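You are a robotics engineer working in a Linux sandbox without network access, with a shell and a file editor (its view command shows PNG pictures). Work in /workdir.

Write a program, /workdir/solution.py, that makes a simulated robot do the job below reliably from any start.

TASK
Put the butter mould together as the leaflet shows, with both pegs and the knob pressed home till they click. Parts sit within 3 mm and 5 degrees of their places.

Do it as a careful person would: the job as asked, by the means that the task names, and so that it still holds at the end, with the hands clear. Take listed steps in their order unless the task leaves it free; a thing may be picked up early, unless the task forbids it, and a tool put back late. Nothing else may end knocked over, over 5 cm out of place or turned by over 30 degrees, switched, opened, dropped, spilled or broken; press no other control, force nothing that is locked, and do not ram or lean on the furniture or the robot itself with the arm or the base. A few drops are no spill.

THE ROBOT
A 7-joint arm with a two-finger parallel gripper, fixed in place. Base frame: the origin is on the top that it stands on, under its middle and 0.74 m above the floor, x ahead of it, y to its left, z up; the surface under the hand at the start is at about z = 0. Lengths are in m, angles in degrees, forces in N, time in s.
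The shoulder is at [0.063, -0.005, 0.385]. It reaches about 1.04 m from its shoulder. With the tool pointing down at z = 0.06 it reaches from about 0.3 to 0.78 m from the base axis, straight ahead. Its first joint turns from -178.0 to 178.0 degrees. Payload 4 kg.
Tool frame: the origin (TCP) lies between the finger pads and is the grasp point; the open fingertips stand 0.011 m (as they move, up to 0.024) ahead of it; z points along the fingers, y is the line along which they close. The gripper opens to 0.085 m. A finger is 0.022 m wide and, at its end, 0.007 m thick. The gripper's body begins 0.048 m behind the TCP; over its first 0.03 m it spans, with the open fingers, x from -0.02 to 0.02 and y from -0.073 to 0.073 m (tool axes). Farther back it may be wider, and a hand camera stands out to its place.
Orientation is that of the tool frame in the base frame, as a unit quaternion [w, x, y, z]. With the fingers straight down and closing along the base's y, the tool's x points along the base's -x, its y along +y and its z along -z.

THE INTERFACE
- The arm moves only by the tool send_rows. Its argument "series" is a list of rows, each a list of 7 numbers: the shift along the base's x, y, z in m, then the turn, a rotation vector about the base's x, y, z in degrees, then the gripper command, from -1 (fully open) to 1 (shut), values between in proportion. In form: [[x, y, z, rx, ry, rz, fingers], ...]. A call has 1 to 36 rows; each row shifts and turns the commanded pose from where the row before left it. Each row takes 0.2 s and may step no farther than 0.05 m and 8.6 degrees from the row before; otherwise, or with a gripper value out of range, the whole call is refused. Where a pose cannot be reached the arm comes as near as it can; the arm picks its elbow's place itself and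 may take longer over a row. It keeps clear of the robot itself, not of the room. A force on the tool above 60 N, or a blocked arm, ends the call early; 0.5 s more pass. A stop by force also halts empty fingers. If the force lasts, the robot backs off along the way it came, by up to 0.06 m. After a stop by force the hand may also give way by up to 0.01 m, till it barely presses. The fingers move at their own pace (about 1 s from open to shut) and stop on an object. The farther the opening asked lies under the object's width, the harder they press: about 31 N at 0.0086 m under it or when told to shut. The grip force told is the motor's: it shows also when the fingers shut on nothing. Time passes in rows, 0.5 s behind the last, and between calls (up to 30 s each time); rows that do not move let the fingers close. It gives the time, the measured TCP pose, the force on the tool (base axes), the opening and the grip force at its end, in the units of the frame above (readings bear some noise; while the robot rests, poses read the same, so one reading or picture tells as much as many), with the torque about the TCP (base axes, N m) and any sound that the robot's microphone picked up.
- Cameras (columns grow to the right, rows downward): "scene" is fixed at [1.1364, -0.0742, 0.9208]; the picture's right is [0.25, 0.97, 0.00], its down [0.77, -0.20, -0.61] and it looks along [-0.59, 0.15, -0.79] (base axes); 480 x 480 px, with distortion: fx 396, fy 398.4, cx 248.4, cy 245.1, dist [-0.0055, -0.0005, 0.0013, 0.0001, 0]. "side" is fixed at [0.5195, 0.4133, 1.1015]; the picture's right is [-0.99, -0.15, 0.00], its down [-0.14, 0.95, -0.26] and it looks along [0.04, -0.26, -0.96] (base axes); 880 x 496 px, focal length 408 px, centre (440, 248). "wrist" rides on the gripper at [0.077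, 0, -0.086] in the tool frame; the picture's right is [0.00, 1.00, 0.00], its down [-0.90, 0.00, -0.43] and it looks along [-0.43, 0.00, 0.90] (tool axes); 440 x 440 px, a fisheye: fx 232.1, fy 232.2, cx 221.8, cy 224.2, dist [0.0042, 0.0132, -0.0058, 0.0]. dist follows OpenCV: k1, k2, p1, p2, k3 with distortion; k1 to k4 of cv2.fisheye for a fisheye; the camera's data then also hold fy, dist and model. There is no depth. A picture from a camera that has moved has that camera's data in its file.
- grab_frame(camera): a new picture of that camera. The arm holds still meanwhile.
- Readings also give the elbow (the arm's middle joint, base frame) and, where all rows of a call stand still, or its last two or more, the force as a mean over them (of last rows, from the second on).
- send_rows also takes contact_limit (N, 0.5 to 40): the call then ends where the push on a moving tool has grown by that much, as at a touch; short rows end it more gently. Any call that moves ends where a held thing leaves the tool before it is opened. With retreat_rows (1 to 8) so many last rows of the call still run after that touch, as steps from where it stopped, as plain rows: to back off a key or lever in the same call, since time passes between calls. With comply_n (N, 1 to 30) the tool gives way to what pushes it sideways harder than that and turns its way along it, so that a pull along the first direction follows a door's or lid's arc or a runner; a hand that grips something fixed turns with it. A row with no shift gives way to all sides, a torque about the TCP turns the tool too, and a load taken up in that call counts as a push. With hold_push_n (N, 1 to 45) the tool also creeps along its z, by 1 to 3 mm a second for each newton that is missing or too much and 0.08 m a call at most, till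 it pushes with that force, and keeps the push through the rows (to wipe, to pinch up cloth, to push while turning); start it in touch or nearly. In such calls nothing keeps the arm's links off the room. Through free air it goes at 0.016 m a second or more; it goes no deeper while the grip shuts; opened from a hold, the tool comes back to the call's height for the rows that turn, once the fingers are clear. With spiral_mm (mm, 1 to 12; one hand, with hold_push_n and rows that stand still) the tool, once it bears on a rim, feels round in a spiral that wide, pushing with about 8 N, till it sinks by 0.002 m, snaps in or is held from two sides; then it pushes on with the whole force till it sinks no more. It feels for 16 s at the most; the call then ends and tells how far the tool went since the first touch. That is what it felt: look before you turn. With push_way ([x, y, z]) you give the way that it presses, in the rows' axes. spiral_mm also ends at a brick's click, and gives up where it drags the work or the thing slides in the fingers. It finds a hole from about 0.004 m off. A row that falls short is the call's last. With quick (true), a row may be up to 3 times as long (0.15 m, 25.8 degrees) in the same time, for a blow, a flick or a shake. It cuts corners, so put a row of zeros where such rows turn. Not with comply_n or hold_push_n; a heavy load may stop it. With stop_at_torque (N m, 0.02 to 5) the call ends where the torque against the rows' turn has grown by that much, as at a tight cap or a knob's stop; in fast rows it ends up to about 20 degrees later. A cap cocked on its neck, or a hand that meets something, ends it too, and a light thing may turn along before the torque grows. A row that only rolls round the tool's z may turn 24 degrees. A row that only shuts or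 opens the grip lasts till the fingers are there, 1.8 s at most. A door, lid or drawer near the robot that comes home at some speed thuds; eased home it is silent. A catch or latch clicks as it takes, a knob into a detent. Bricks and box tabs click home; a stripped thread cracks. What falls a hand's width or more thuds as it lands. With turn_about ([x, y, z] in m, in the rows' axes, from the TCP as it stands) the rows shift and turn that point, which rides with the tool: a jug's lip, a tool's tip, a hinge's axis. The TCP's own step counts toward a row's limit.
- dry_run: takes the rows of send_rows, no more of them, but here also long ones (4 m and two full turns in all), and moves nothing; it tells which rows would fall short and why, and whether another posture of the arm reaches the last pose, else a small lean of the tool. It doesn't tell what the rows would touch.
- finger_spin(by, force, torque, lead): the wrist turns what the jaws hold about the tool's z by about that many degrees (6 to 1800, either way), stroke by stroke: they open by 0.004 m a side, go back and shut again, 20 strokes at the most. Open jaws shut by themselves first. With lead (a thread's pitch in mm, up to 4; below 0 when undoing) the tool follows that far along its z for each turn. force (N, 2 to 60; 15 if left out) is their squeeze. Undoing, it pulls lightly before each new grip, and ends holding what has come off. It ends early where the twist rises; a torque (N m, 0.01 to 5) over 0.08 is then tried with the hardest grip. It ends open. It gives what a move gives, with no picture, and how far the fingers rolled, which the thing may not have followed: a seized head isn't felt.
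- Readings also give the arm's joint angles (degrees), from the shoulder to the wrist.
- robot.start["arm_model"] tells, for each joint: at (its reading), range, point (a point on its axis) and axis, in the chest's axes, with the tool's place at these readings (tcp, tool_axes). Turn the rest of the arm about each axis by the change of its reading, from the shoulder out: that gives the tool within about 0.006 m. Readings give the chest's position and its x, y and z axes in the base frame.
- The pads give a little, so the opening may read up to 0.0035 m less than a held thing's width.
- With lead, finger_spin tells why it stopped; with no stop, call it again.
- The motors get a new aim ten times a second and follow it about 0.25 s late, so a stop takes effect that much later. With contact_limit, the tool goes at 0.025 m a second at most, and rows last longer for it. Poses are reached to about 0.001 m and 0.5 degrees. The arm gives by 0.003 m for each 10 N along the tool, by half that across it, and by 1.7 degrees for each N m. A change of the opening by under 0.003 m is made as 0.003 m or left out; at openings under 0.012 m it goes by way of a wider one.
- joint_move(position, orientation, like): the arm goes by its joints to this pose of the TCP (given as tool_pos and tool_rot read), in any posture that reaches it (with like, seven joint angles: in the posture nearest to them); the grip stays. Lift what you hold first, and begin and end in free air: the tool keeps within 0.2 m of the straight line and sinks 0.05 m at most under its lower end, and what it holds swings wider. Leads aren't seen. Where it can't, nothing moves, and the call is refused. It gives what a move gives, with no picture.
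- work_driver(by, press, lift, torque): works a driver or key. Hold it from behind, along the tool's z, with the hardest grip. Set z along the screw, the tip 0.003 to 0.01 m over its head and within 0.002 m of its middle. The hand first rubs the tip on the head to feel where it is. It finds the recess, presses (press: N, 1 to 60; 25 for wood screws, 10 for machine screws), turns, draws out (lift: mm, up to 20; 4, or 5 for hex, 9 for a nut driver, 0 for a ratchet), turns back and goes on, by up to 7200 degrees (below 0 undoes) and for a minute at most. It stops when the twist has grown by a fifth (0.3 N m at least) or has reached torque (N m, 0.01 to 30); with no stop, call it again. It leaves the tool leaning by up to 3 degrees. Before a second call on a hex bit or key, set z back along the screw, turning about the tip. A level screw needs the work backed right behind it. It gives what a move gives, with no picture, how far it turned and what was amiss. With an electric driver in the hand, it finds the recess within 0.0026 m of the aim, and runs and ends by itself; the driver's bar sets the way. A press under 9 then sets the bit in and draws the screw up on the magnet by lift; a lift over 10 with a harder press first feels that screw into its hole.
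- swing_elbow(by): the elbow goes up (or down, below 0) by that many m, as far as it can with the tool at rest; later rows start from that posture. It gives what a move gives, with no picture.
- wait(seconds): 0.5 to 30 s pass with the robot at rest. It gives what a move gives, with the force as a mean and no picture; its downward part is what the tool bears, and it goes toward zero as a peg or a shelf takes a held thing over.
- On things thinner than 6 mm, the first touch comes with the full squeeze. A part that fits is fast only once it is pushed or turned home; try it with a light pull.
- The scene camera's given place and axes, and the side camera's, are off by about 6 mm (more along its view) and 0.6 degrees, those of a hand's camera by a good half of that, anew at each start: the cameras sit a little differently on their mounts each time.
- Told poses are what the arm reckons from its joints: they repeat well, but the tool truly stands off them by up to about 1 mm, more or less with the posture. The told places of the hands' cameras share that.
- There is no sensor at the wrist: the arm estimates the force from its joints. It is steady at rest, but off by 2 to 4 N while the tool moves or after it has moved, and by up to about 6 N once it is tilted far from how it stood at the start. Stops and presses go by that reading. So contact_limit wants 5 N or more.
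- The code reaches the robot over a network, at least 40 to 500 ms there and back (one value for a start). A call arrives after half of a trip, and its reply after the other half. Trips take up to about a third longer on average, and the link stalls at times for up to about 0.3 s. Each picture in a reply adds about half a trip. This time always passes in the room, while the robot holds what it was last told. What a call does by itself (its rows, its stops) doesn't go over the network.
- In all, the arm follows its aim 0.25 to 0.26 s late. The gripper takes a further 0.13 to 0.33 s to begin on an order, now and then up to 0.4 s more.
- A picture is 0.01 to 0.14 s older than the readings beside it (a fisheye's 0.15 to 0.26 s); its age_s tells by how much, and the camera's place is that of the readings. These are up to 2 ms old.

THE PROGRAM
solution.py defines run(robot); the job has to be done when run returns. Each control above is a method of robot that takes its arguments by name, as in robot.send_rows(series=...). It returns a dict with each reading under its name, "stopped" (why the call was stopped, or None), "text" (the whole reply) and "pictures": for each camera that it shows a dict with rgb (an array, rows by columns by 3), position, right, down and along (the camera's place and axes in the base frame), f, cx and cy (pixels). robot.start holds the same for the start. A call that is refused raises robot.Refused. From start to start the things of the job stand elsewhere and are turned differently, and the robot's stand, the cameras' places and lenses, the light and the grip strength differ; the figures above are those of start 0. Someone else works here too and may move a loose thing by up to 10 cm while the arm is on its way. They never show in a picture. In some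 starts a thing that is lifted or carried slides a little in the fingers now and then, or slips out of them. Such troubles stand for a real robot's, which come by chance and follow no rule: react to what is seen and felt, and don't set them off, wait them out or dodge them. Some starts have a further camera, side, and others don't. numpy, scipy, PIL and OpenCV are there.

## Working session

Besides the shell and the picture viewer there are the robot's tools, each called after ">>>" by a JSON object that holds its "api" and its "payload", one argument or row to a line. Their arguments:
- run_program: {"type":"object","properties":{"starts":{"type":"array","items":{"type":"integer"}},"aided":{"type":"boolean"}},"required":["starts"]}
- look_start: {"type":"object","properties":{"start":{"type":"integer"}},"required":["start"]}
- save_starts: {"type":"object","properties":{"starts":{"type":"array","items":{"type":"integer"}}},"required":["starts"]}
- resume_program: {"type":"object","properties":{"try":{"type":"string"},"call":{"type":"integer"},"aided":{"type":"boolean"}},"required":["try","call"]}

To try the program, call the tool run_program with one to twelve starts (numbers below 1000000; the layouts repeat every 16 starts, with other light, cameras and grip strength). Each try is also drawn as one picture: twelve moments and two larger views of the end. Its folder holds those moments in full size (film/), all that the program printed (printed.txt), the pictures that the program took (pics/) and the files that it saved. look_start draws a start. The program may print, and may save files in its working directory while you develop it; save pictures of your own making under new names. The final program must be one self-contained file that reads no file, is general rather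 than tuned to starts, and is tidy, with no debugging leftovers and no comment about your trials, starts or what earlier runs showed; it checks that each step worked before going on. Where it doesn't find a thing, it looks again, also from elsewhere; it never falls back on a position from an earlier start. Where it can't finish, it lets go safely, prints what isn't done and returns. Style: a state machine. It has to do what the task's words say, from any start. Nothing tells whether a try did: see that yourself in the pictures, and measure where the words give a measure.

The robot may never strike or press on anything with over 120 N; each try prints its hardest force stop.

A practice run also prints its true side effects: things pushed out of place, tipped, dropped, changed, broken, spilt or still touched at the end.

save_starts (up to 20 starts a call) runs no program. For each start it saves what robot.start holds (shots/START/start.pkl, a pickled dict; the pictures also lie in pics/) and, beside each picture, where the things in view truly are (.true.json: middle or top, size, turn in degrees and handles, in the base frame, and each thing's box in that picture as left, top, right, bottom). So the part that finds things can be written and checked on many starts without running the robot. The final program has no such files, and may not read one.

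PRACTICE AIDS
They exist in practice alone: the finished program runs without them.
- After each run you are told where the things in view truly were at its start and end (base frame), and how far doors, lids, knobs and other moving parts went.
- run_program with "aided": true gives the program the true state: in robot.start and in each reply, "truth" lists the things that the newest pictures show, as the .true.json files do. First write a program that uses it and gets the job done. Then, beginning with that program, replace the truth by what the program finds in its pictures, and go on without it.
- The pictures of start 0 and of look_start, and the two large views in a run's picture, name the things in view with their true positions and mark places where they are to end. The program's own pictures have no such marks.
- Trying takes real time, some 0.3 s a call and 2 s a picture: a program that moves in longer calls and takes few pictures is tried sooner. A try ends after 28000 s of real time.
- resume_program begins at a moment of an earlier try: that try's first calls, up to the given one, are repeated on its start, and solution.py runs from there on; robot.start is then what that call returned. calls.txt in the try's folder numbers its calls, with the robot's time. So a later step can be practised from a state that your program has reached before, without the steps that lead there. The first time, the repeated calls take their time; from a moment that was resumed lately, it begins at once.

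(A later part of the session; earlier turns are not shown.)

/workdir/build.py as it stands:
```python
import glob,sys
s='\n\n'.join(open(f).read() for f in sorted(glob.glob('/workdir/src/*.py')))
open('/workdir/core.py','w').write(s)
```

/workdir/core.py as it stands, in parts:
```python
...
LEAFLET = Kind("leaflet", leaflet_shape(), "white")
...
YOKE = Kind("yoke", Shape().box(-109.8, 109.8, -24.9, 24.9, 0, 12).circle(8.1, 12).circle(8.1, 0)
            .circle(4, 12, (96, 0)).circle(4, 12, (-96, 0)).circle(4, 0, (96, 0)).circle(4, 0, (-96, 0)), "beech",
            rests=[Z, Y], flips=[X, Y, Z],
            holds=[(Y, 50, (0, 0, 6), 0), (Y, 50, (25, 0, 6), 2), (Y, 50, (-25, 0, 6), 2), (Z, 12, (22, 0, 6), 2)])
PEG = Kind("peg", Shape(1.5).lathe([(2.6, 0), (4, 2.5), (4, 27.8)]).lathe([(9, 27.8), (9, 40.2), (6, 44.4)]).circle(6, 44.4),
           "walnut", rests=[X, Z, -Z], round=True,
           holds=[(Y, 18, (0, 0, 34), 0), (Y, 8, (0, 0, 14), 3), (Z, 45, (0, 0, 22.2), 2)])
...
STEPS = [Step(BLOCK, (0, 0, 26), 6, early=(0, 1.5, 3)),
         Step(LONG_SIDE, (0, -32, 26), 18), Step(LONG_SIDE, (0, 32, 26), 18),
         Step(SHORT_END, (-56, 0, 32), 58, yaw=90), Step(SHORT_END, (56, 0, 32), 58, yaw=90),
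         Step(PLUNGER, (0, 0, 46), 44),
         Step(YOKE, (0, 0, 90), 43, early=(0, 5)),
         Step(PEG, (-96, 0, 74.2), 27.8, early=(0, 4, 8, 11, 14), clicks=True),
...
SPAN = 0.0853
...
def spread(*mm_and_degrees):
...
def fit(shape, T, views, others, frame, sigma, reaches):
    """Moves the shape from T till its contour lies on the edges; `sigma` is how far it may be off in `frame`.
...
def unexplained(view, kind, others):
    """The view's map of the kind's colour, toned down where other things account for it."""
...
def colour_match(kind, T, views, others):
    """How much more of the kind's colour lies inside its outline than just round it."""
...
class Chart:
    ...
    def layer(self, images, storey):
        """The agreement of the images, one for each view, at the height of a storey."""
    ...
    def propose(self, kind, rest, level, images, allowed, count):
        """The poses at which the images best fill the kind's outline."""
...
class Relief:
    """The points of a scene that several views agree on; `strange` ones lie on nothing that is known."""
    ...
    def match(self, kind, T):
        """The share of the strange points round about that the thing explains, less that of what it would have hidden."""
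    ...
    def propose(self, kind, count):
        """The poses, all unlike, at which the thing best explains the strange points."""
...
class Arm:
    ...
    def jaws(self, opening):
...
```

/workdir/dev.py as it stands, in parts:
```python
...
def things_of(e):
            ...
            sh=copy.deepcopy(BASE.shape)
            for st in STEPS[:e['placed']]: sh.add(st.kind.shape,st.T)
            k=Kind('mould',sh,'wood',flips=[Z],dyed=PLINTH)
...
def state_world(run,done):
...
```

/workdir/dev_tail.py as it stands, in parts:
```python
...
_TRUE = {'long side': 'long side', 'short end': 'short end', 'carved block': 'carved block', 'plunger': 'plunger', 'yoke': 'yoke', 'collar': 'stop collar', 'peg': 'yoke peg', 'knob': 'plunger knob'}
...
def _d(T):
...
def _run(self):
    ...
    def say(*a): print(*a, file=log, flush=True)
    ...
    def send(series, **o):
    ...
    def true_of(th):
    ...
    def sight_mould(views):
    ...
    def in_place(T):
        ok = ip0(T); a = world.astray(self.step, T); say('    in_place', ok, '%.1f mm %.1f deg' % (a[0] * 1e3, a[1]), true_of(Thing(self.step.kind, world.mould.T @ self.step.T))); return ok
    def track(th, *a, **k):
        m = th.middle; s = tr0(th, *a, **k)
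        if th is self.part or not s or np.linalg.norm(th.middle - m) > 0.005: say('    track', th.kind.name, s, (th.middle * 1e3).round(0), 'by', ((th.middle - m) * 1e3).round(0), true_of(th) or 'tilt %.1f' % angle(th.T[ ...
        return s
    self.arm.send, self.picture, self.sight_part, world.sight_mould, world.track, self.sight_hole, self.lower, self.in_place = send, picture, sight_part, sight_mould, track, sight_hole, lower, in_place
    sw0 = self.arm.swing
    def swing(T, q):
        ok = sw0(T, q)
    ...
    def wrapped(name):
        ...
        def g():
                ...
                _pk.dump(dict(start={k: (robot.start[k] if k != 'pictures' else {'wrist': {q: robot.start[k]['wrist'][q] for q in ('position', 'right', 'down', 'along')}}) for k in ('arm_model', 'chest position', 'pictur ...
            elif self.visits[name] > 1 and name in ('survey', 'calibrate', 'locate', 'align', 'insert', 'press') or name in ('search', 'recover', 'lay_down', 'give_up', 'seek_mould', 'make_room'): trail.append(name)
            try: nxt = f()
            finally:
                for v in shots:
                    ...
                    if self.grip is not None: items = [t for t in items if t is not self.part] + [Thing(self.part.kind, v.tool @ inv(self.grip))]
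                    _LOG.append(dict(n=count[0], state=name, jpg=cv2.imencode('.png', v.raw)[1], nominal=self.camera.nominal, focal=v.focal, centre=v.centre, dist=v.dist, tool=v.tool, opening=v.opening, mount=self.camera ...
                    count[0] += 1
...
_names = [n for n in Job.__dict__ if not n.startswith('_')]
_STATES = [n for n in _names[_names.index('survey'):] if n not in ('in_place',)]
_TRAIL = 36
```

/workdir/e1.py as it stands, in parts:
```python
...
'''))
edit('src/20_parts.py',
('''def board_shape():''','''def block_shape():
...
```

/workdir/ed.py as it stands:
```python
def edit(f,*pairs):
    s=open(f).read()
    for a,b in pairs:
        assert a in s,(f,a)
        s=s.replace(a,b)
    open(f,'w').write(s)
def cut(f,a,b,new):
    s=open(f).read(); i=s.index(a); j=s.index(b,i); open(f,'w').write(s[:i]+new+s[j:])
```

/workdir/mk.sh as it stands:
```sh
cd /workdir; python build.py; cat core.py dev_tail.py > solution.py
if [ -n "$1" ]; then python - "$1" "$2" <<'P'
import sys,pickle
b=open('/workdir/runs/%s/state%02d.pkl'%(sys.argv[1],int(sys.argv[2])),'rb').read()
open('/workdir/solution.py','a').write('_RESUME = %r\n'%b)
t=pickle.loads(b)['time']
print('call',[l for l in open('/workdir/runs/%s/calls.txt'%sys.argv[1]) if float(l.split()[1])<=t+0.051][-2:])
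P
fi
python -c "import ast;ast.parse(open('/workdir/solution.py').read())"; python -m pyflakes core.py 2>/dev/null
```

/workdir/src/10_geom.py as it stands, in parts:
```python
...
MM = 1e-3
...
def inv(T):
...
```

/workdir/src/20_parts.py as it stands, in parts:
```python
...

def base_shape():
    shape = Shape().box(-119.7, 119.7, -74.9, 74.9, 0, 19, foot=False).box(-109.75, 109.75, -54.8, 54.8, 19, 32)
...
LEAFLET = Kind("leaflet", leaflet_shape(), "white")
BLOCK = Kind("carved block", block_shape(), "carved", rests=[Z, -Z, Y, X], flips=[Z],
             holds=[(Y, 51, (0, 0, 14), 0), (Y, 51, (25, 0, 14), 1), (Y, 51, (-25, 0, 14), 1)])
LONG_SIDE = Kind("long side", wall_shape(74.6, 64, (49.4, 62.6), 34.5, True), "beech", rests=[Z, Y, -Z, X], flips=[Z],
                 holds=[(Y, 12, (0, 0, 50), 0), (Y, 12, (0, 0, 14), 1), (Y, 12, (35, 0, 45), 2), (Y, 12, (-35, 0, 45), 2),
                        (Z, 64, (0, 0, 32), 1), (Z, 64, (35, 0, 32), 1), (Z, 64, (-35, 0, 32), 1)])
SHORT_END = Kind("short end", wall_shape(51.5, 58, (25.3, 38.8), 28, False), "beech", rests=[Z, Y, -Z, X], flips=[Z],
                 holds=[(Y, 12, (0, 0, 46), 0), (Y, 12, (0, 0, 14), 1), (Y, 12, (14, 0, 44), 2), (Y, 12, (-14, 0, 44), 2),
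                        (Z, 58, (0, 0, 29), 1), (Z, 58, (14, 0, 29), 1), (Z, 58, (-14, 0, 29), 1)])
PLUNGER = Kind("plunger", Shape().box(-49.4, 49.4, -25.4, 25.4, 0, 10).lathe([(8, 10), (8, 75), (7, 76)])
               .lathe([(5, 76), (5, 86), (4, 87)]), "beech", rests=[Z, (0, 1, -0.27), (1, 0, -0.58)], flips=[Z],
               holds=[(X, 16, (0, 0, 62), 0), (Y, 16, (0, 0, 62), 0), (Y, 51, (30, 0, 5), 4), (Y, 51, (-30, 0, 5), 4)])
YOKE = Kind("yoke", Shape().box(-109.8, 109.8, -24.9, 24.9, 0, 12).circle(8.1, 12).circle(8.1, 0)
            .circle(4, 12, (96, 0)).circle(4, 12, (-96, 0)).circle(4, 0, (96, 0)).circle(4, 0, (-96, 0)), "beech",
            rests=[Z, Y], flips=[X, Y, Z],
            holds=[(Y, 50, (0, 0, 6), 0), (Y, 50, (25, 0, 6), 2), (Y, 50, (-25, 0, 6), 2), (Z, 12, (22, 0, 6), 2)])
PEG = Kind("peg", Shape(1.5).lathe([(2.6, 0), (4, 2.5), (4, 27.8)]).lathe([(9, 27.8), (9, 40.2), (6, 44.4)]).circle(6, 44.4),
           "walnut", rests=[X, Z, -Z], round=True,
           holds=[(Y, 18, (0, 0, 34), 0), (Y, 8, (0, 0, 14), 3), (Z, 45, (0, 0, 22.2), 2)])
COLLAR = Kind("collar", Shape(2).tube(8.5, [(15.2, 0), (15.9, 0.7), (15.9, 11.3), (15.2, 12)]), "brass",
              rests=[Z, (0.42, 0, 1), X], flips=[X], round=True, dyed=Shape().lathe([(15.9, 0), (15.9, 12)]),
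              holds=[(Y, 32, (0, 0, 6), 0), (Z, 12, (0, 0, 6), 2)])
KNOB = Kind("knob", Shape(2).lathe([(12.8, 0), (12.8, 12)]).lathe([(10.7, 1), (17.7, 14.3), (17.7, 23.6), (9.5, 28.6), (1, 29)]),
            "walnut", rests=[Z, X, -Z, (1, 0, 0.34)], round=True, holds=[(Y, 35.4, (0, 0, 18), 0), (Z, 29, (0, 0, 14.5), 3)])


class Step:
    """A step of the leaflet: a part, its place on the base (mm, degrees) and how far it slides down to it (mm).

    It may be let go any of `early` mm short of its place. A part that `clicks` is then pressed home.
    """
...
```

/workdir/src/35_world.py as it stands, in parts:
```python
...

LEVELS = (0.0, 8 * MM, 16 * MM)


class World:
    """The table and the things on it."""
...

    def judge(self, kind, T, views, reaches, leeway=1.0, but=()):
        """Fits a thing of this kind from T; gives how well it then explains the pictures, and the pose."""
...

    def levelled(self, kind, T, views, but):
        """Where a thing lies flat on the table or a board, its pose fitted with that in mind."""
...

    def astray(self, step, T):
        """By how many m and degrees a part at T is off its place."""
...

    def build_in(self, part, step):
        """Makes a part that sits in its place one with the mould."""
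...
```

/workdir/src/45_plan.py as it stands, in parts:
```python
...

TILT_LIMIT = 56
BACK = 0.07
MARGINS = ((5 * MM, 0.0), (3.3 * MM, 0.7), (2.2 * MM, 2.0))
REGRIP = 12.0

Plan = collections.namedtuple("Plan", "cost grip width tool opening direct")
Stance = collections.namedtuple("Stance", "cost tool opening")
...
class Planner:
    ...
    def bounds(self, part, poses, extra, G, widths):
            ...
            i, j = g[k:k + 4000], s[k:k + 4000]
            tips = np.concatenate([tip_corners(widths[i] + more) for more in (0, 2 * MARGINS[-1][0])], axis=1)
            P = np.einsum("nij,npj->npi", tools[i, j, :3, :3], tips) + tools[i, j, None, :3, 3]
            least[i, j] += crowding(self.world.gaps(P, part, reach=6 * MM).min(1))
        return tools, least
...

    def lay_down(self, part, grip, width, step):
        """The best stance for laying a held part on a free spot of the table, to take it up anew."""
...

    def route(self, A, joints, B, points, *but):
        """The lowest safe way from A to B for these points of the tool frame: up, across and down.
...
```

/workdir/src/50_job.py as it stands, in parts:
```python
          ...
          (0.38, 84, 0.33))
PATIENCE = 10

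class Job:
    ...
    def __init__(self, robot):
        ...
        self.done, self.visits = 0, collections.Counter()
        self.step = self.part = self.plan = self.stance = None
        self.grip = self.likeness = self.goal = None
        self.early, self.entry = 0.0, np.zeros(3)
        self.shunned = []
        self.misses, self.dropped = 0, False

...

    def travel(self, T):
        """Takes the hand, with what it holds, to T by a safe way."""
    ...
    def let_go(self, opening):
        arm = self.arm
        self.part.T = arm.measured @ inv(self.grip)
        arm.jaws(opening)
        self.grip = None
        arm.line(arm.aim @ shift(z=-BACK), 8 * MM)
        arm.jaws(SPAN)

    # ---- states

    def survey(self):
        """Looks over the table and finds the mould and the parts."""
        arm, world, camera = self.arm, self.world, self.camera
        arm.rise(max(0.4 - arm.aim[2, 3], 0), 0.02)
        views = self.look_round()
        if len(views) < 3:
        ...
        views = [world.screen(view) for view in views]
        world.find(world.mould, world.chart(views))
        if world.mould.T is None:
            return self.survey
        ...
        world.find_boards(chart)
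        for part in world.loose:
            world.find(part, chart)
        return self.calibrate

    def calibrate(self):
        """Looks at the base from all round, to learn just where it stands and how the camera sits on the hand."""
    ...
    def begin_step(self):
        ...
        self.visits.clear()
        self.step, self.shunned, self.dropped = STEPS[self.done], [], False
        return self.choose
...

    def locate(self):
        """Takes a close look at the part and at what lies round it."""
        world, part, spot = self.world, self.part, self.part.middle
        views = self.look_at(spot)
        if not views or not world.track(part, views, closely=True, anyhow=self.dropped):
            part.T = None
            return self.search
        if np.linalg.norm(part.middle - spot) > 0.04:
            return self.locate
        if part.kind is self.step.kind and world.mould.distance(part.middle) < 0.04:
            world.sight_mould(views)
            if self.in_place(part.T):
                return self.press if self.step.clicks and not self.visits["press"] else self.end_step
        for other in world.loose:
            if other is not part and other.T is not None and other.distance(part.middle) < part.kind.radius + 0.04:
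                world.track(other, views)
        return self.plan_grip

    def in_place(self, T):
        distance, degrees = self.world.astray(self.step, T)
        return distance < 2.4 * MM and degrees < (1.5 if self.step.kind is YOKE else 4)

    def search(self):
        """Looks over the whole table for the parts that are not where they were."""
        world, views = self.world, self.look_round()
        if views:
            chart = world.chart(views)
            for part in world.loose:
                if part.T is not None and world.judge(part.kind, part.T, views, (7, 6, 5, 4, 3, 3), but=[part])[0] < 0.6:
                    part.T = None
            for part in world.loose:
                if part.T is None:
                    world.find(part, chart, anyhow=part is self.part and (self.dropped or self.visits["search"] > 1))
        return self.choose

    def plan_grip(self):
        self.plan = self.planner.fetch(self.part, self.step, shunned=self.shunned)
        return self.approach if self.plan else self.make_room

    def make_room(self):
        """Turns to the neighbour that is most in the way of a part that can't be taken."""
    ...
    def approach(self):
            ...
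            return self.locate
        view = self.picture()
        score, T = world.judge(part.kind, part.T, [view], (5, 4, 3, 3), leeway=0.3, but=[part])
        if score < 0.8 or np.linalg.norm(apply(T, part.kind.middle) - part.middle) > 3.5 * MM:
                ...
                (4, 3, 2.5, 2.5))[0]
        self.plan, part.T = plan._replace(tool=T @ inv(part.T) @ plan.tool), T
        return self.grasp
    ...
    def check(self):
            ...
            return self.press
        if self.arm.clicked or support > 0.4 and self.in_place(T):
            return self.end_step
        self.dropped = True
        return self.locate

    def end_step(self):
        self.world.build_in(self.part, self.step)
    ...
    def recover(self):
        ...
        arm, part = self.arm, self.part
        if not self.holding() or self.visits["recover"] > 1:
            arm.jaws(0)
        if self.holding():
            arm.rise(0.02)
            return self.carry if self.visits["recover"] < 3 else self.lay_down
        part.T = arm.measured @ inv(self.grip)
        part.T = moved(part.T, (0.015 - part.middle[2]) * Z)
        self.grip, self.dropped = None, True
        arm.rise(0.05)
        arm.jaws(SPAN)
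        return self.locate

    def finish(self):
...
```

```bash
cd /workdir && cat > e3.py <<'E'
from ed import *
W='src/35_world.py'
cut(W,'    def judge(self','    def levelled(self','''    def judge(self, kind, T, views, reaches, leeway=1.0, but=(), relief=None):
        """Fits a thing of this kind from T; gives how well it then explains the pictures, and the pose."""
        middle = apply(T, kind.middle)
        others = self.near(middle, kind.radius + 0.08, *but)
        views = views if relief else best_views(views, middle, 3)
        lean = 0.1 if not kind.holds else 8 if kind.round else 3 if relief else 0.06 / kind.radius
        sigma = leeway * spread(3, 3, 1.5 if kind.holds else 0.1, lean, lean, 4)
        hiding = [other for other in others if other.kind.colour != "slate" or not kind.round or abs(T[2, 2]) > 0.9]
        T, support = fit(kind.shape, T, views, hiding, frame_at(middle), sigma, reaches)
        if not support or self.clashes(kind, T, others) or not self.stands(kind, T, others):
            return 0.0, T
        colour = colour_match(kind, T, views, others)
        return support + (relief.match(kind, T) + 0.5 * max(colour, 0) if relief else colour), canonical(kind, T)

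    def search(self, thing, chart, anyhow=False):
        """The best (score, pose) for the thing all over the chart; `anyhow` allows for its having been dropped."""
        kind = thing.kind
        rests = range(len(kind.rests) if anyhow or kind.round else 1)
        images = [unexplained(view, kind, self.things(thing)) for view in chart.views]
        allowed = self.inland(chart.grid) > (-0.025 if kind.round else 0.012)
        proposals = [(score, T, 0.1 * rest ** 0.5) for rest, level in itertools.product(rests, LEVELS[:2 if kind.holds else 1])
                     for score, T in chart.propose(kind, rest, level, images, allowed, 8)]
        proposals.sort(key=lambda proposal: proposal[2] - proposal[0])
        reaches = (24, 24, 16, 12, 8, 6) if kind is LEAFLET else NEARBY
        judged = [(*self.judge(kind, T, chart.views, reaches, but=[thing]), odd)
                  for _, T, odd in proposals[:32 if anyhow else 16]]
        return max(judged, key=lambda entry: entry[0] - 0.3 * entry[2], default=(0.0, None))[:2]

    def find(self, thing, chart, anyhow=False):
        score, T = self.search(thing, chart, anyhow)
        if score > (0.7 if thing.kind.holds else 0.6):
            thing.T = T

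    def track(self, thing, views, closely=False, anyhow=False):
        """Follows a part from where it was last seen, and looks round about if it is no longer there; gives its score."""
        kind, middle = thing.kind, thing.middle
        score, T = self.judge(kind, thing.T, views, NEARBY, but=[thing])
        for reach, enough in ((0.025, np.inf if closely or kind.round else 1.3), (0.15, SURE)):
            if score < enough:
                found = self.search(thing, self.chart(views, middle, reach + kind.radius), anyhow)
                if found[0] > score + 0.02:
                    score, T = found
        if score > LIKELY:
            thing.T = self.levelled(kind, T, views, [thing])
        return score

    def recognise(self, thing, views, p, guesses):
        """Finds a part near p, however it lies and whatever it lies on, by what stands out in depth; gives its score."""
        kind = thing.kind
        relief = Relief(views, p, 0.16, lambda P: self.gaps(P, thing, reach=0.01))
        poses = guesses + relief.propose(kind, 24) + [self.search(thing, self.chart(views, p, 0.16 + kind.radius), True)[1]]
        score, T = max((self.judge(kind, T, views, (8, 7, 6, 5, 4, 3, 2.5, 2.5), but=[thing], relief=relief)
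                        for T in poses if T is not None), key=lambda found: found[0], default=(0.0, None))
        thing.T = self.levelled(kind, T, views, [thing]) if score > LIKELY else None
        return score

    def suspect(self, kind, chart, tried):
        """The spot, away from those tried, with the most of the kind's colour that nothing accounts for."""
        amount = chart.layer([unexplained(view, kind, self.things()) for view in chart.views], 2)
        amount = ndimage.gaussian_filter(amount * (self.inland(chart.grid) > 0.005), kind.radius / 3 / chart.cell)
        for p in tried:
            amount[np.linalg.norm(chart.grid - p[:2], axis=2) < 0.08] *= 0.3
        return chart.grid.reshape(-1, 2)[amount.argmax()]

''')
cut(W,'    def astray(self','    def build_in','''    def sight_boards(self, views, p):
        """Fits the boards near p to the views, and looks for them in these if they have been moved."""
        for board in self.boards:
            if board.T is not None and board.distance(p) < 0.05:
                others = self.near(board.middle, 0.2, board)
                level = shift(*board.T[:2, 3]) @ spin(Z, heading(board.T[:3, 0]))
                fits = [fit(board.kind.shape, level, views, others, level, spread(mm, mm, 0.1, 0.02, 0.02, mm / 2), reaches)
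                        for mm, reaches in ((0.5, (3, 3)), (4, (12, 10, 8, 6, 4, 3, 3)))]
                board.T = fits[fits[1][1] > fits[0][1] + 0.03][0]

''')
edit(W,('''LEVELS = (0.0, 8 * MM, 16 * MM)
''','''LEVELS = (0.0, 8 * MM, 16 * MM)
NEARBY = (7, 6, 5, 4, 3, 3)
LIKELY, SURE = 0.8, 1.05
'''),
('''        """Fits the boards near p to the views, and looks for them in these if they have been moved."""''','''        """Fits the boards near p to the views."""'''),
('fits[fits[1][1] > fits[0][1] + 0.03][0]','fits[int(fits[1][1] > fits[0][1] + 0.03)][0]'))
P='src/45_plan.py'
cut(P,'    def lay_down(self','    def route(self','''    def free_spots(self, part, count=4):
        """Spots of the table, well apart, with room for the part and the hand, the best first."""
        world, kind = self.world, part.kind
        spots = np.array([(x, y, 0.012) for x in np.arange(0.1, 0.7, 0.02) for y in np.arange(-0.35, 0.6, 0.02)])
        around = spots[:, None] + ring(kind.radius + 0.03, 0, 12)
        free = np.min([np.minimum(thing.distance(spots), thing.distance(around).min(1) + 0.03) - 0.06 * (thing is world.leaflet)
                       for thing in world.things(part) + [world.stand]], axis=0)
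        free = np.minimum(free, world.inland(spots) - kind.radius + 0.01)
        radius = np.linalg.norm(spots[:, :2] - self.kinematics.shoulder[:2], axis=1)
        merit = np.minimum(free, 0.11) - 0.4 * np.abs(radius - 0.45) - 0.04 * np.linalg.norm(spots - part.middle, axis=1)
        order = np.argsort(-merit)
        return thinned(spots[order[free[order] > min(0.04, free.max() - 0.005)]], 0.07)[:count]

    def lay_down(self, part, grip, width, step):
        """The best stance for laying a held part on a free spot of the table, to take it up anew."""
        kind, best = part.kind, NOWHERE
        rests = [(rest, onward) for rest, onward, costs in zip(kind.rests, onward_costs(kind), table_costs(kind))
                 if np.isfinite(onward + costs.min())]
        for spot in self.free_spots(part):
            options = []
            for (rest, onward), yaw in itertools.product(rests, range(0, 360, 30)):
                T = shift(*spot[:2]) @ spin(Z, yaw) @ rest
                stance = self.put(part, grip, width, T @ kind.symmetries, np.zeros(len(kind.symmetries)))
                if stance.tool is not None and all(kind.apart(T, other)[1] > 1 for *_, other in options):
                    options.append((stance.cost + onward, stance, T))
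            for least, stance, T in sorted(options, key=lambda option: option[0])[:8]:
                if least < best.cost:
                    plan = self.fetch(part, step, T) if step.kind is kind else None
                    cost = stance.cost + plan.cost if plan else least + 100 * (step.kind is kind)
                    best = min(best, stance._replace(cost=cost), key=lambda option: option.cost)
                    if cost < least + 6 and least < min(onward for _, onward in rests) + 2 * REGRIP:
                        return best
        return best

''')
edit(P,('''            tips = np.concatenate([tip_corners(widths[i] + more) for more in (0, 2 * MARGINS[-1][0])], axis=1)
            P = np.einsum("nij,npj->npi", tools[i, j, :3, :3], tips) + tools[i, j, None, :3, 3]
''','''            tips = [tip_corners(widths[i] + more) for more in (0, 2 * MARGINS[-1][0])]
            tips = np.concatenate(tips + [np.tile(CAMERA_CORNERS, (len(i), 1, 1))], axis=1)
            P = np.einsum("nij,npj->npi", tools[i, j, :3, :3], tips) + tools[i, j, None, :3, 3]
'''),('''REGRIP = 12.0
''','''REGRIP = 12.0
CAMERA_CORNERS = np.array([(122, -24, -65), (122, 24, -65), (75, 0, -62)]) * MM
'''))
J='src/50_job.py'
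edit(J,('PATIENCE = 10','PATIENCE = 15'),
('''        self.shunned = []
''','''        self.shunned, self.spots = [], []
'''),
('self.step, self.shunned, self.dropped = STEPS[self.done], [], False','self.step, self.shunned, self.spots, self.dropped = STEPS[self.done], [], [], False'),
('''        for part in world.loose:
            world.find(part, chart)
        return self.calibrate''','''        for part in world.loose:
            part.T = None
        for part in world.loose:
            world.find(part, chart)
        return self.calibrate'''),
('''        world.find(world.mould, world.chart(views))
''','''        world.mould.T = None
        world.find(world.mould, world.chart(views))
'''),
('''        if self.arm.clicked or support > 0.4 and self.in_place(T):
            return self.end_step
        self.dropped = True
        return self.locate
''','''        if self.arm.clicked or support > 0.4 and self.in_place(T):
            return self.end_step
        self.dropped = True
        self.spots.append(part.middle)
        return self.inspect
'''),
('''        if not self.holding() or self.visits["recover"] > 1:
            arm.jaws(0)
        if self.holding():
            arm.rise(0.02)
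            return self.carry if self.visits["recover"] < 3 else self.lay_down
        part.T = arm.measured @ inv(self.grip)
        part.T = moved(part.T, (0.015 - part.middle[2]) * Z)
        self.grip, self.dropped = None, True
        arm.rise(0.05)
        arm.jaws(SPAN)
        return self.locate
''','''        part.T = arm.measured @ inv(self.grip)
        arm.jaws(0)
        if self.holding():
            arm.rise(0.02)
            return self.carry if self.visits["recover"] % 3 else self.lay_down
        self.spots.append(part.middle)
        self.grip, self.dropped, part.T = None, True, None
        clear = moved(arm.aim, 0.06 * Z)
        if not arm.line(clear, 0.01):
            arm.line(clear, 0.01)
        arm.jaws(SPAN)
        return self.inspect
'''))
cut(J,'    def locate(self):','    def plan_grip(self)','''    def locate(self):
        """Takes a close look at the part where it was last seen."""
        part, spot = self.part, self.part.middle
        self.views = self.look_at(spot)
        score = self.world.track(part, self.views, closely=True, anyhow=self.dropped) if self.views else 0.0
        if score < SURE:
            self.spots.append(part.middle)
            return self.inspect
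        return self.locate if np.linalg.norm(part.middle - spot) > 0.04 else self.assess

    def inspect(self):
        """Looks from all round at the spot where the part should be, to find it there however it lies."""
        world, part, spot = self.world, self.part, self.spots[-1][:2]
        by_mould = np.linalg.norm(spot - world.mould.middle[:2]) < 0.12
        spot = np.r_[spot, 0.055 if by_mould else 0.02]
        self.views = self.look_from([self.vantage(spot, 0.21, 0.38 * aside, 0, 21 * pitch)
                                     for aside, pitch, _ in ring(1, 0, 6) @ turn(Z, 25 * self.visits["inspect"])])
        guesses, part.T = [] if part.T is None else [part.T], None
        if len(self.views) < 3:
            return self.search
        if world.mould.distance(spot) < 0.08:
            world.sight_mould(self.views)
            guesses += [world.mould.T @ step.T for step in STEPS[self.done:] if step.kind is part.kind]
        world.sight_boards(self.views, spot)
        if world.recognise(part, self.views, spot, guesses) < LIKELY:
            return self.search
        if np.linalg.norm(part.middle[:2] - spot[:2]) > 0.06:
            self.spots.append(part.middle)
            return self.inspect
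        return self.assess

    def assess(self):
        """Sees whether the part is in its place already; if not, notes what lies round it."""
        world, part, step = self.world, self.part, self.step
        if world.mould.distance(part.middle) < part.kind.radius + 0.04:
            world.sight_mould(self.views)
        if part.kind is step.kind:
            rise = part.middle[2] - apply(step.T, step.kind.middle)[2]
            if step.clicks and 1.5 * MM < rise < step.depth - 4 * MM and self.in_place(moved(part.T, -rise * Z)):
                return self.press
            if self.in_place(part.T):
                return self.press if step.clicks and not self.visits["press"] else self.end_step
        world.sight_boards(self.views, part.middle)
        for other in world.loose:
            if other is not part and other.T is not None and other.distance(part.middle) < part.kind.radius + 0.04:
                world.track(other, self.views)
        return self.plan_grip

    def search(self):
        """Looks over the whole table for the parts that are not where they were."""
        world, views = self.world, self.look_round()
        if not views:
            return self.search
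        chart = world.chart(views)
        for part in world.loose:
            if part.T is not None and world.judge(part.kind, part.T, views, NEARBY, but=[part])[0] < 0.6:
                part.T = None
        for part in sorted(world.loose, key=lambda part: part is self.part):
            if part.T is None:
                world.find(part, chart, anyhow=part is self.part)
        if self.part.T is not None and all(np.linalg.norm(self.part.middle[:2] - p[:2]) > 0.03 for p in self.spots):
            return self.locate
        self.part.T = None
        self.spots.append(world.suspect(self.part.kind, chart, self.spots))
        return self.inspect

''')
edit(J,('''    def travel(self, T):''','''    def in_place(self, T):
        distance, degrees = self.step.kind.apart(T, self.world.mould.T @ self.step.T)
        return distance < 2.4 * MM and degrees < (1.5 if self.step.kind is YOKE else 4)

    def travel(self, T):'''),
('''        self.step = self.part = self.plan = self.stance = None
''','''        self.step = self.part = self.plan = self.stance = self.views = None
'''))
cut(J,'''        view = self.picture()
        score, T = world.judge(part.kind, part.T, [view], (5''','''        self.plan, part.T = plan._replace''','''        view, others = self.picture(), world.near(part.middle, part.kind.radius + 0.08, part)
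        T, support = fit(part.kind.shape, part.T, [view], [other for other in others if other.kind.colour != "slate"],
                         frame_at(part.middle), spread(1, 1, 0.03, 0.02, 0.02, 1), (6, 5, 4, 3, 2.5, 2.5))
        by_mould = world.mould.distance(apply(T, part.kind.skin)).min() < 0.015
        colour = max(colour_match(part.kind, T, [view], others), 0.55 * by_mould)
        if support + colour < LIKELY or part.kind.apart(T, part.T)[0] > 3.5 * MM:
            self.shunned += [plan.grip] * (self.visits["approach"] > 1)
            return self.locate
''')
D='dev_tail.py'
edit(D,("a = world.astray(self.step, T)","a = self.step.kind.apart(T, world.mould.T @ self.step.T)"),
("if th is self.part or not s or np.linalg.norm(th.middle - m) > 0.005: say('    track', th.kind.name, s,","if th is self.part or s < 1 or np.linalg.norm(th.middle - m) > 0.005: say('    track', th.kind.name, '%.2f' % s,"),
("    sw0 = self.arm.swing\n","""    sw0, re0, sb0 = self.arm.swing, world.recognise, world.sight_boards
    def recognise(th, views, p, guesses):
        s = re0(th, views, p, guesses); say('    recog %.2f' % s, 'spot', (p * 1e3).round(0), len(views), 'views', None if th.T is None else ((th.middle * 1e3).round(0), 'on mould', (apply(inv(world.mould.T), th.middle) * 1e3).round(0), 'up', th.T[2, :3].round(2)), true_of(th) or [((np.array(t['centre']) * 1e3).round(0), t.get('tilt')) for t in truth[0] or [] if t['name'] == _TRUE.get(th.kind.name)]); return s
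    def sight_boards(views, p):
        old = [b.T for b in world.boards]; sb0(views, p)
        for T, b in zip(old, world.boards):
            if T is not None and np.abs(_d(inv(T) @ b.T)).max() > 1.5: say('    board', b.kind.name, _d(inv(T) @ b.T)[[0, 1, 5]])
    world.recognise, world.sight_boards = recognise, sight_boards
    rng = np.random.default_rng(int(abs(robot.start['tool_pos'][1]) * 1e6 + robot.start['pictures']['wrist']['rgb'].sum() % 1000 if 'rgb' in robot.start['pictures']['wrist'] else 0)); phase = [None]; built = list(range(self.done))
    def forced(name):
        arm = self.arm
        if name == 'begin_step': phase[0] = rng.choice(['carry', 'mid', 'align', 'align', 'low']) if self.done in _DROP and rng.random() < _RATE else None
        if self.grip is None or name != {'carry': 'carry', 'mid': 'carry', 'align': 'align', 'low': 'align'}.get(phase[0]): return False
        say('FORCED DROP', phase[0]); trail.append('DROP-' + phase[0]); rows = np.zeros((2, 6))
        if phase[0] == 'mid':
            to = (world.mould.middle - self.part.middle) * (1, 1, 0); arm.rise(0.07); arm.line(moved(arm.aim, to * rng.uniform(0.2, 0.8))); rows[:, :3] = unit(to) * 0.02
        if phase[0] == 'low': arm.line(self.hover(self.step.depth + rng.uniform(0.006, 0.025)), 8 * MM)
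        phase[0] = None; arm.grip = min(1 - 2 * (arm.width + 0.006) / SPAN, 1) if arm.width < 0.078 else -1.0; arm.send(list(rows) + [np.zeros(6)] * 3); arm.aim = arm.measured
        if name == 'align': arm.rise(0.03)
        return True
"""),
("            try: nxt = f()\n","""            try:
                nxt = self.recover if forced(name) else f()
                if name == 'end_step': built.append(self.done - 1)
                if _DROP and self.grip is None and nxt and (self.visits['search'] > 1 or self.visits['inspect'] > 4 or self.visits['make_room'] > 2 or self.visits['locate'] > 8) and name != 'end_step':
                    say('SKIP'); trail.append('SKIP'); world.loose.remove(self.part); self.done += 1; self.visits.clear(); nxt = self.begin_step
"""),
("placed=self.done, things","placed=self.done, built=list(built), spot=self.spots[-1] if self.spots else None, things"),
("name in ('search', 'recover',","name in ('search', 'inspect', 'recover',"),
("_STATES = [n for n in _names[_names.index('survey'):] if n not in ('in_place',)]\n_TRAIL = 36","_STATES = _names[_names.index('survey'):]\n_DROP, _RATE = (), 1.0\n_TRAIL = 45"))
edit('dev.py',("for st in STEPS[:e['placed']]: sh.add","for st in [STEPS[i] for i in e.get('built',range(e['placed']))]: sh.add"))
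E
python e3.py && sh mk.sh && cat > p2.py <<'E'
from dev import *
import time
W,K=state_world('017_start33',7); P=Planner(W,K); part=min([p for p in W.loose if p.kind is PEG],key=lambda p:np.linalg.norm(p.middle[:2])); st=STEPS[7]
part.T=W.levelled(PEG,part.T,[],[part])
def chain(W,P,part,st):
    for k in range(5):
        t0=time.time(); pl=P.fetch(part,st)
        if not pl: print('  NONE'); return
        print('  fetch %.1f'%pl.cost,pl.direct,'w%.0f'%(pl.width*1e3),'tilt %.0f'%angle(pl.tool[:3,2],-Z),'%.0fs'%(time.time()-t0),flush=True)
        if pl.direct: return
        t0=time.time(); s=P.lay_down(part,pl.grip,pl.width,st)
        if s.tool is None: print('  NOWHERE'); return
        part.T=s.tool@inv(pl.grip); print('  lay %.1f'%s.cost,part.middle,'up',part.T[2,:3].round(2),'tilt %.0f'%angle(s.tool[:3,2],-Z),'%.0fs'%(time.time()-t0),flush=True)
chain(W,P,part,st)
for done,rest in ((0,1),(1,1),(2,1),(3,1),(4,1),(5,1),(10,2),(10,1)):
    W,K=state_world('017_start32',done); P=Planner(W,K); st=STEPS[done]; part=[p for p in W.loose if p.kind is st.kind][0]
    part.T=shift(.45,-.06)@spin(Z,20)@st.kind.rests[rest]; print(st.kind.name,rest,onward_costs(st.kind)); chain(W,P,part,st)
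E
timeout 570 python p2.py; python ov.py 017_start47 13 14 15 16
```

```text
python3.13: can't open file '/workdir/p2.py': [Errno 2] No such file or directory
```

```bash
cd /workdir && sed -i 's/; python -m pyflakes core.py 2>\/dev\/null//' mk.sh && sh mk.sh; cat > p2.py <<'E'
from dev import *
import time
W,K=state_world('017_start33',7); P=Planner(W,K); part=min([p for p in W.loose if p.kind is PEG],key=lambda p:np.linalg.norm(p.middle[:2])); st=STEPS[7]
part.T=W.levelled(PEG,part.T,[],[part])
def chain(W,P,part,st):
    for k in range(5):
        t0=time.time(); pl=P.fetch(part,st)
        if not pl: print('  NONE'); return
        print('  fetch %.1f'%pl.cost,pl.direct,'w%.0f'%(pl.width*1e3),'tilt %.0f'%angle(pl.tool[:3,2],-Z),'%.0fs'%(time.time()-t0),flush=True)
        if pl.direct: return
        t0=time.time(); s=P.lay_down(part,pl.grip,pl.width,st)
        if s.tool is None: print('  NOWHERE'); return
        part.T=s.tool@inv(pl.grip); print('  lay %.1f'%s.cost,part.middle,'up',part.T[2,:3].round(2),'tilt %.0f'%angle(s.tool[:3,2],-Z),'%.0fs'%(time.time()-t0),flush=True)
chain(W,P,part,st)
for done,rest in ((0,1),(1,1),(2,1),(3,1),(4,1),(5,1),(10,2),(10,1)):
    W,K=state_world('017_start32',done); P=Planner(W,K); st=STEPS[done]; part=[p for p in W.loose if p.kind is st.kind][0]
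    part.T=shift(.45,-.06)@spin(Z,20)@st.kind.rests[rest]; print(st.kind.name,rest,onward_costs(st.kind)); chain(W,P,part,st)
E
timeout 570 python p2.py
```

```text
  fetch 28.5 False w8 tilt 15 3s
  lay 14.7 [0.16 0.43 0.01] up [1. 0. 0.] tilt 0 4s
  fetch 14.6 True w18 tilt 45 1s
carved block 1 [0.7   inf  inf 6.92]
  NONE
long side 1 [ 0.2    inf 29.66  8.27]
  NONE
long side 1 [ 0.2    inf 29.66  8.27]
  NONE
short end 1 [ 0.2    inf 29.36  8.07]
  NONE
short end 1 [ 0.2    inf 29.36  8.07]
  NONE
plunger 1 [ 1.7 19.3  inf]
  fetch 32.6 False w16 tilt 0 0s
  lay 32.9 [ 0.46 -0.21  0.02] up [ 0.    0.97 -0.26] tilt 0 1s
  fetch 32.6 False w16 tilt 0 0s
  lay 32.9 [ 0.46 -0.21  0.02] up [ 0.   -0.97 -0.26] tilt 0 1s
  fetch 32.6 False w16 tilt 0 0s
  lay 32.9 [ 0.46 -0.21  0.02] up [ 0.   -0.97 -0.26] tilt 0 1s
  fetch 32.6 False w16 tilt 0 0s
  lay 32.9 [ 0.46 -0.21  0.02] up [ 0.   -0.97 -0.26] tilt 0 1s
  fetch 32.6 False w16 tilt 0 0s
  lay 32.9 [ 0.46 -0.21  0.02] up [ 0.   -0.97 -0.26] tilt 0 0s
knob 2 [ 0.2   7.29 29.27  4.77]
  fetch 29.3 False w35 tilt 38 0s
  lay 13.8 [ 0.48 -0.17  0.02] up [-1. -0. -0.] tilt 52 1s
  fetch 7.8 True w35 tilt 38 1s
knob 1 [ 0.2   7.29 29.27  4.77]
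  fetch 11.4 True w35 tilt 47 1s
```

View /workdir/v/ov.jpg

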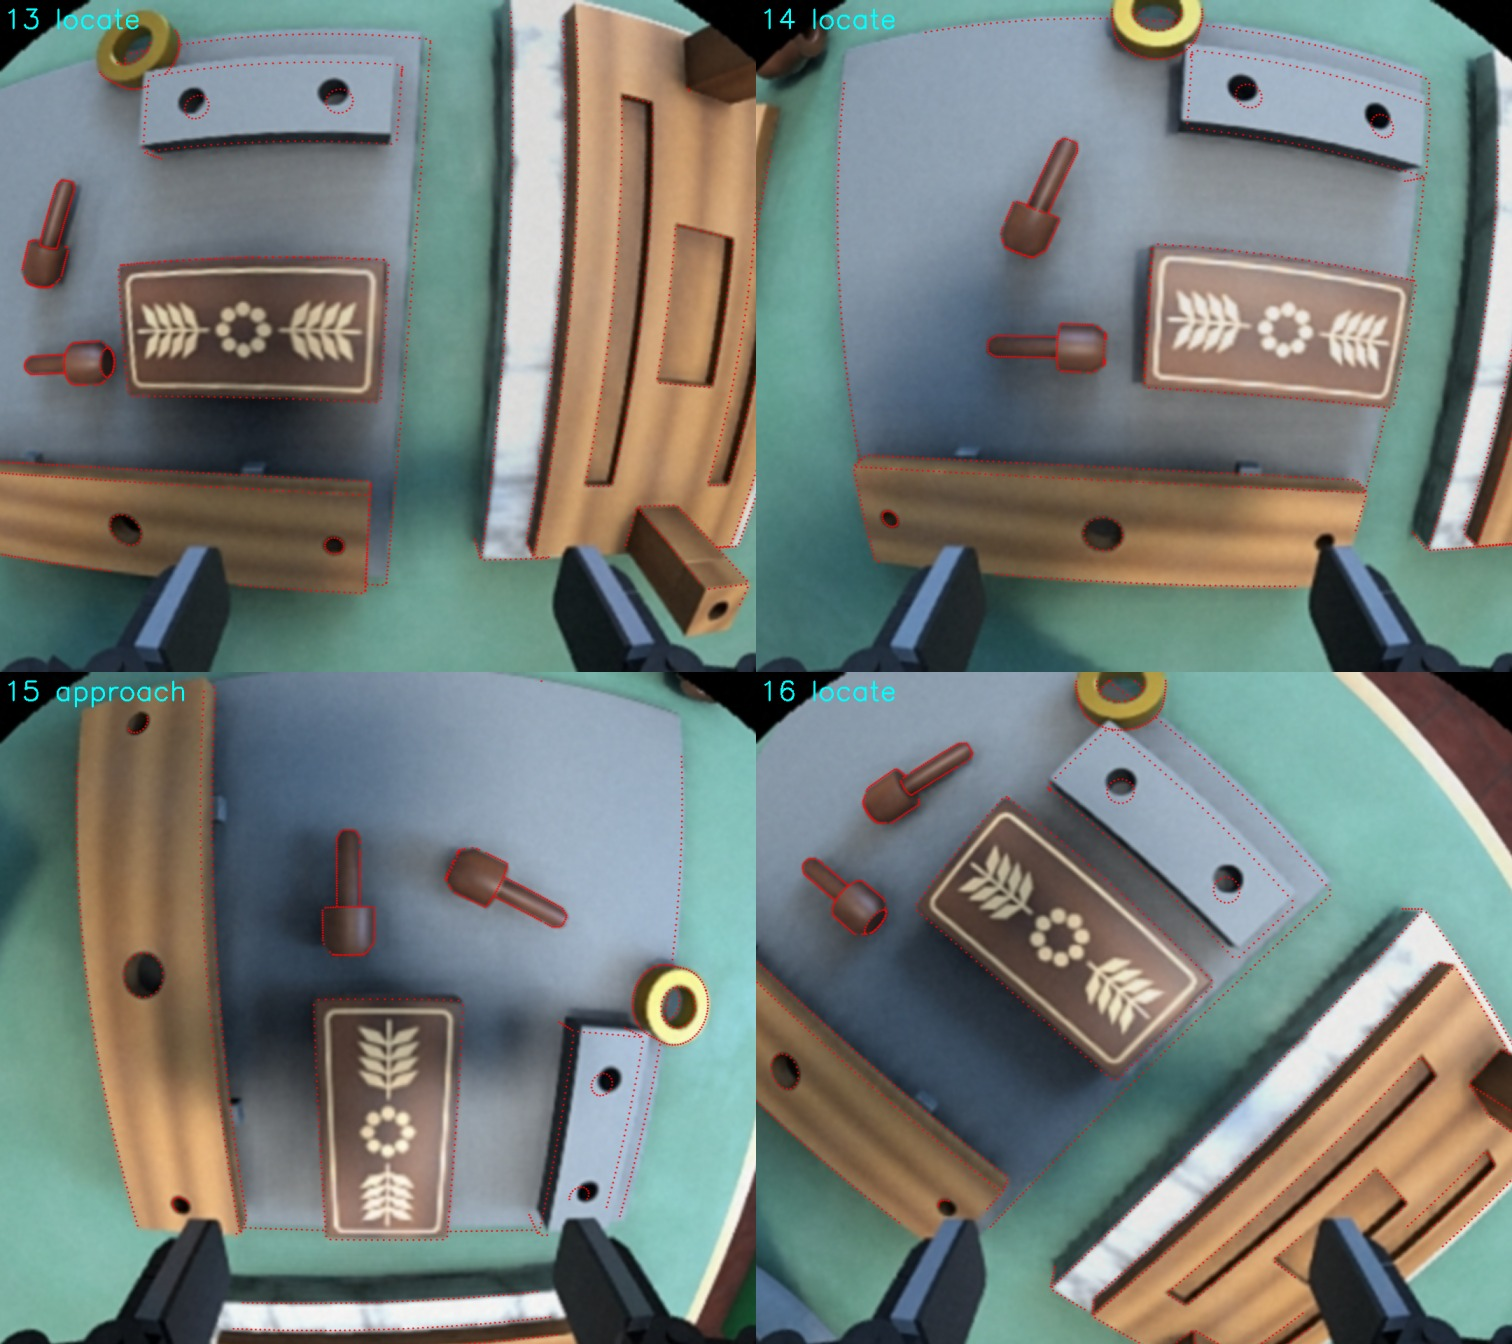

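```bash
cd /workdir && cat > e4.py <<'E'
from ed import *
F='src/20_parts.py'
cut(F,'BLOCK = Kind(','class Step:','''BLOCK = Kind("carved block", block_shape(), "carved", rests=[Z, -Z, Y, X], flips=[Z],
             holds=holds(Y, 51, 0, z=14) + holds(Y, 51, 1, x=(-25, 25), z=14) + holds(Y, 51, 2, x=(-28, 28), z=(8.5, 18)))
LONG_SIDE = Kind("long side", wall_shape(74.6, 64, (49.4, 62.6), 34.5, True), "beech", rests=[Z, Y, -Z, X], flips=[Z],
                 holds=holds(Y, 12, 0, z=50) + holds(Y, 12, 1, z=14) + holds(Y, 12, 2, x=(-35, 35), z=50)
                 + holds(Y, 12, 2, x=(-55, 55), z=20) + holds(Z, 64, 1, x=(-35, 0, 35), z=32)
                 + holds(Z, 64, 2, x=(-36, 36), y=(-5.5, 5.5), z=32))
SHORT_END = Kind("short end", wall_shape(51.5, 58, (25.3, 38.8), 28, False), "beech", rests=[Z, Y, -Z, X], flips=[Z],
                 holds=holds(Y, 12, 0, z=46) + holds(Y, 12, 1, z=14) + holds(Y, 12, 2, x=(-36, -14, 14, 36), z=44)
                 + holds(Y, 12, 3, x=(-20, 20), z=16) + holds(Z, 58, 1, x=(-14, 0, 14), z=29)
                 + holds(Z, 58, 2, x=(-14, 14), y=(-5.5, 5.5), z=29))
PLUNGER = Kind("plunger", Shape().box(-49.4, 49.4, -25.4, 25.4, 0, 10).lathe([(8, 10), (8, 75), (7, 76)])
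               .lathe([(5, 76), (5, 86), (4, 87)]), "beech", rests=[Z, (0, 1, -0.27), (1, 0, -0.58)], flips=[Z],
               holds=holds(X, 16, 0, z=62) + holds(Y, 16, 0, z=62) + holds(X, 16, 2, y=(-3, 0, 3), z=48)
               + holds(Y, 16, 2, z=48) + holds(Y, 51, 4, x=(-30, 30), z=5))
YOKE = Kind("yoke", Shape().box(-109.8, 109.8, -24.9, 24.9, 0, 12).circle(8.1, 12).circle(8.1, 0)
            .circle(4, 12, (96, 0)).circle(4, 12, (-96, 0)).circle(4, 0, (96, 0)).circle(4, 0, (-96, 0)), "beech",
            rests=[Z, Y], flips=[X, Y, Z],
            holds=holds(Y, 50, 0, z=6) + holds(Y, 50, 2, x=(-25, 25), z=6) + holds(Y, 50, 6, x=(-50, 50), z=6)
            + holds(Z, 12, 2, x=22, y=(0, 12), z=6))
PEG = Kind("peg", Shape(1.5).lathe([(2.6, 0), (4, 2.5), (4, 27.8)]).lathe([(9, 27.8), (9, 40.2), (6, 44.4)]).circle(6, 44.4),
           "walnut", rests=[X, Z, -Z], round=True, holds=holds(Y, 18, 0, z=34) + holds(Y, 8, 3, z=14) + holds(Z, 45, 2, z=22.2))
COLLAR = Kind("collar", Shape(2).tube(8.5, [(15.2, 0), (15.9, 0.7), (15.9, 11.3), (15.2, 12)]), "brass",
              rests=[Z, (0.42, 0, 1), X], flips=[X], round=True, dyed=Shape().lathe([(15.9, 0), (15.9, 12)]),
              holds=holds(Y, 32, 0, z=6) + holds(Z, 12, 2, z=6))
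KNOB = Kind("knob", Shape(2).lathe([(12.8, 0), (12.8, 12)]).lathe([(10.7, 1), (17.7, 14.3), (17.7, 23.6), (9.5, 28.6), (1, 29)]),
            "walnut", rests=[Z, X, -Z, (1, 0, 0.34)], round=True, holds=holds(Y, 35.4, 0, z=18) + holds(Z, 29, 3, z=14.5))


''')
edit(F,('''def base_shape():''','''def holds(axis, width, awkwardness, x=0, y=0, z=0):
    """Holds of one sort at every combination of these places (mm)."""
    return [(axis, width, point, awkwardness) for point in itertools.product(*map(np.atleast_1d, (x, y, z)))]


def base_shape():'''))
edit('src/45_plan.py',('TILT_LIMIT = 56','TILT_LIMIT = 66'))
E
python e4.py; sh mk.sh; sed -i 's/for done,rest in .*/for done,rest in ((0,1),(0,2),(1,1),(2,1),(2,2),(3,1),(4,1),(4,2),(5,1),(5,2),(6,1),(7,2),(9,2),(10,2),(10,3)):/; s/^chain(W,P,part,st)//; s/print(st.kind.name,rest,onward_costs(st.kind))/t0=time.time(); print(st.kind.name,rest,len(grips(st.kind)[0]),onward_costs(st.kind),"%.0fs"%(time.time()-t0))/' p2.py; timeout 570 python p2.py
```

```text
carved block 1 2460 [ 0.7  31.27   inf  6.92] 1s
  fetch 31.3 False w51 tilt 30 0s
  lay 19.5 [ 0.46 -0.21  0.05] up [-1. -0.  0.] tilt 60 1s
  fetch 11.8 True w51 tilt 60 0s
carved block 2 2460 [ 0.7  31.27   inf  6.92] 0s
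  NONE
long side 1 2906 [ 0.2  32.74 29.66  8.27] 1s
  fetch 32.7 False w64 tilt 30 0s
  lay 18.8 [ 0.46 -0.21  0.07] up [-1. -0.  0.] tilt 60 0s
  fetch 11.8 True w12 tilt 60 0s
long side 1 2906 [ 0.2  32.74 29.66  8.27] 0s
  fetch 32.7 False w64 tilt 30 0s
  lay 19.2 [ 0.46 -0.21  0.07] up [-1. -0.  0.] tilt 60 0s
  fetch 12.2 True w12 tilt 60 0s
long side 2 2906 [ 0.2  32.74 29.66  8.27] 0s
  fetch 29.7 False w12 tilt 38 0s
  lay 15.1 [ 0.46 -0.21  0.07] up [ 1.  0. -0.] tilt 52 0s
  fetch 9.5 True w12 tilt 52 0s
short end 1 3386 [ 0.2  32.53 29.36  8.07] 1s
  fetch 34.7 False w58 tilt 30 0s
  lay 27.8 [ 0.52 -0.25  0.05] up [ 1. -0.  0.] tilt 60 2s
  fetch 21.5 False w12 tilt 45 0s
  lay 6.7 [ 0.46 -0.21  0.03] up [-0.  0.  1.] tilt 45 1s
  fetch 2.7 True w12 tilt 0 1s
short end 1 3386 [ 0.2  32.53 29.36  8.07] 0s
  fetch 34.5 False w58 tilt 30 0s
  lay 27.8 [ 0.52 -0.25  0.05] up [ 1. -0.  0.] tilt 60 2s
  fetch 21.5 False w12 tilt 45 0s
  lay 6.7 [ 0.46 -0.21  0.03] up [-0.  0.  1.] tilt 45 1s
  fetch 2.7 True w12 tilt 0 1s
short end 2 3386 [ 0.2  32.53 29.36  8.07] 0s
  fetch 29.6 False w12 tilt 30 0s
  lay 19.9 [ 0.52 -0.25  0.05] up [-1. -0.  0.] tilt 60 2s
  fetch 13.3 True w12 tilt 60 0s
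plunger 1 2202 [ 1.7  11.7  12.68] 1s
  fetch 25.0 False w16 tilt 0 0s
  lay 25.3 [ 0.46 -0.21  0.02] up [ 0.    0.97 -0.26] tilt 0 1s
  fetch 25.0 False w16 tilt 0 0s
  lay 25.3 [ 0.46 -0.21  0.02] up [ 0.    0.97 -0.26] tilt 0 1s
  fetch 25.0 False w16 tilt 0 0s
  lay 25.3 [ 0.46 -0.21  0.02] up [ 0.    0.97 -0.26] tilt 0 2s
  fetch 25.0 False w16 tilt 0 0s
  lay 25.3 [ 0.46 -0.21  0.02] up [ 0.    0.97 -0.26] tilt 0 2s
  fetch 25.0 False w16 tilt 0 0s
  lay 25.3 [ 0.46 -0.21  0.02] up [ 0.    0.97 -0.26] tilt 0 2s
plunger 2 2202 [ 1.7  11.7  12.68] 0s
  fetch 25.6 False w16 tilt 8 0s
  lay 19.3 [ 0.52 -0.25  0.03] up [ 0.87  0.   -0.5 ] tilt 8 1s
  fetch 19.0 True w16 tilt 60 0s
yoke 1 1662 [ 4. inf] 0s
  NONE
peg 2 6242 [10.53  0.07 36.05] 2s
  fetch 36.3 False w8 tilt 38 0s
  lay 19.8 [ 0.48 -0.17  0.01] up [-1. -0. -0.] tilt 52 1s
  fetch 12.9 True w18 tilt 38 1s
collar 2 4800 [4.  inf 7.5] 4s
  fetch 20.1 False w32 tilt 0 1s
  lay 20.2 [ 0.48 -0.15  0.02] up [-1. -0. -0.] tilt 0 31s
  fetch 20.1 False w32 tilt 0 1s
  lay 20.2 [ 0.48 -0.15  0.02] up [1. 0. 0.] tilt 0 33s
  fetch 20.1 False w32 tilt 0 1s
  lay 20.2 [ 0.48 -0.15  0.02] up [-1. -0. -0.] tilt 0 31s
  fetch 20.1 False w32 tilt 0 1s
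  lay 20.2 [ 0.48 -0.15  0.02] up [1. 0. 0.] tilt 0 33s
  fetch 20.1 False w32 tilt 0 1s
  lay 20.2 [ 0.48 -0.15  0.02] up [-1. -0. -0.] tilt 0 32s
knob 2 4780 [ 0.2   7.29 29.27  4.77] 1s
  fetch 29.3 False w35 tilt 38 0s
  lay 13.8 [ 0.48 -0.17  0.02] up [ 1.  0. -0.] tilt 52 1s
  fetch 7.8 True w35 tilt 38 1s
knob 3 4780 [ 0.2   7.29 29.27  4.77] 0s
  fetch 7.0 True w35 tilt 19 2s
```

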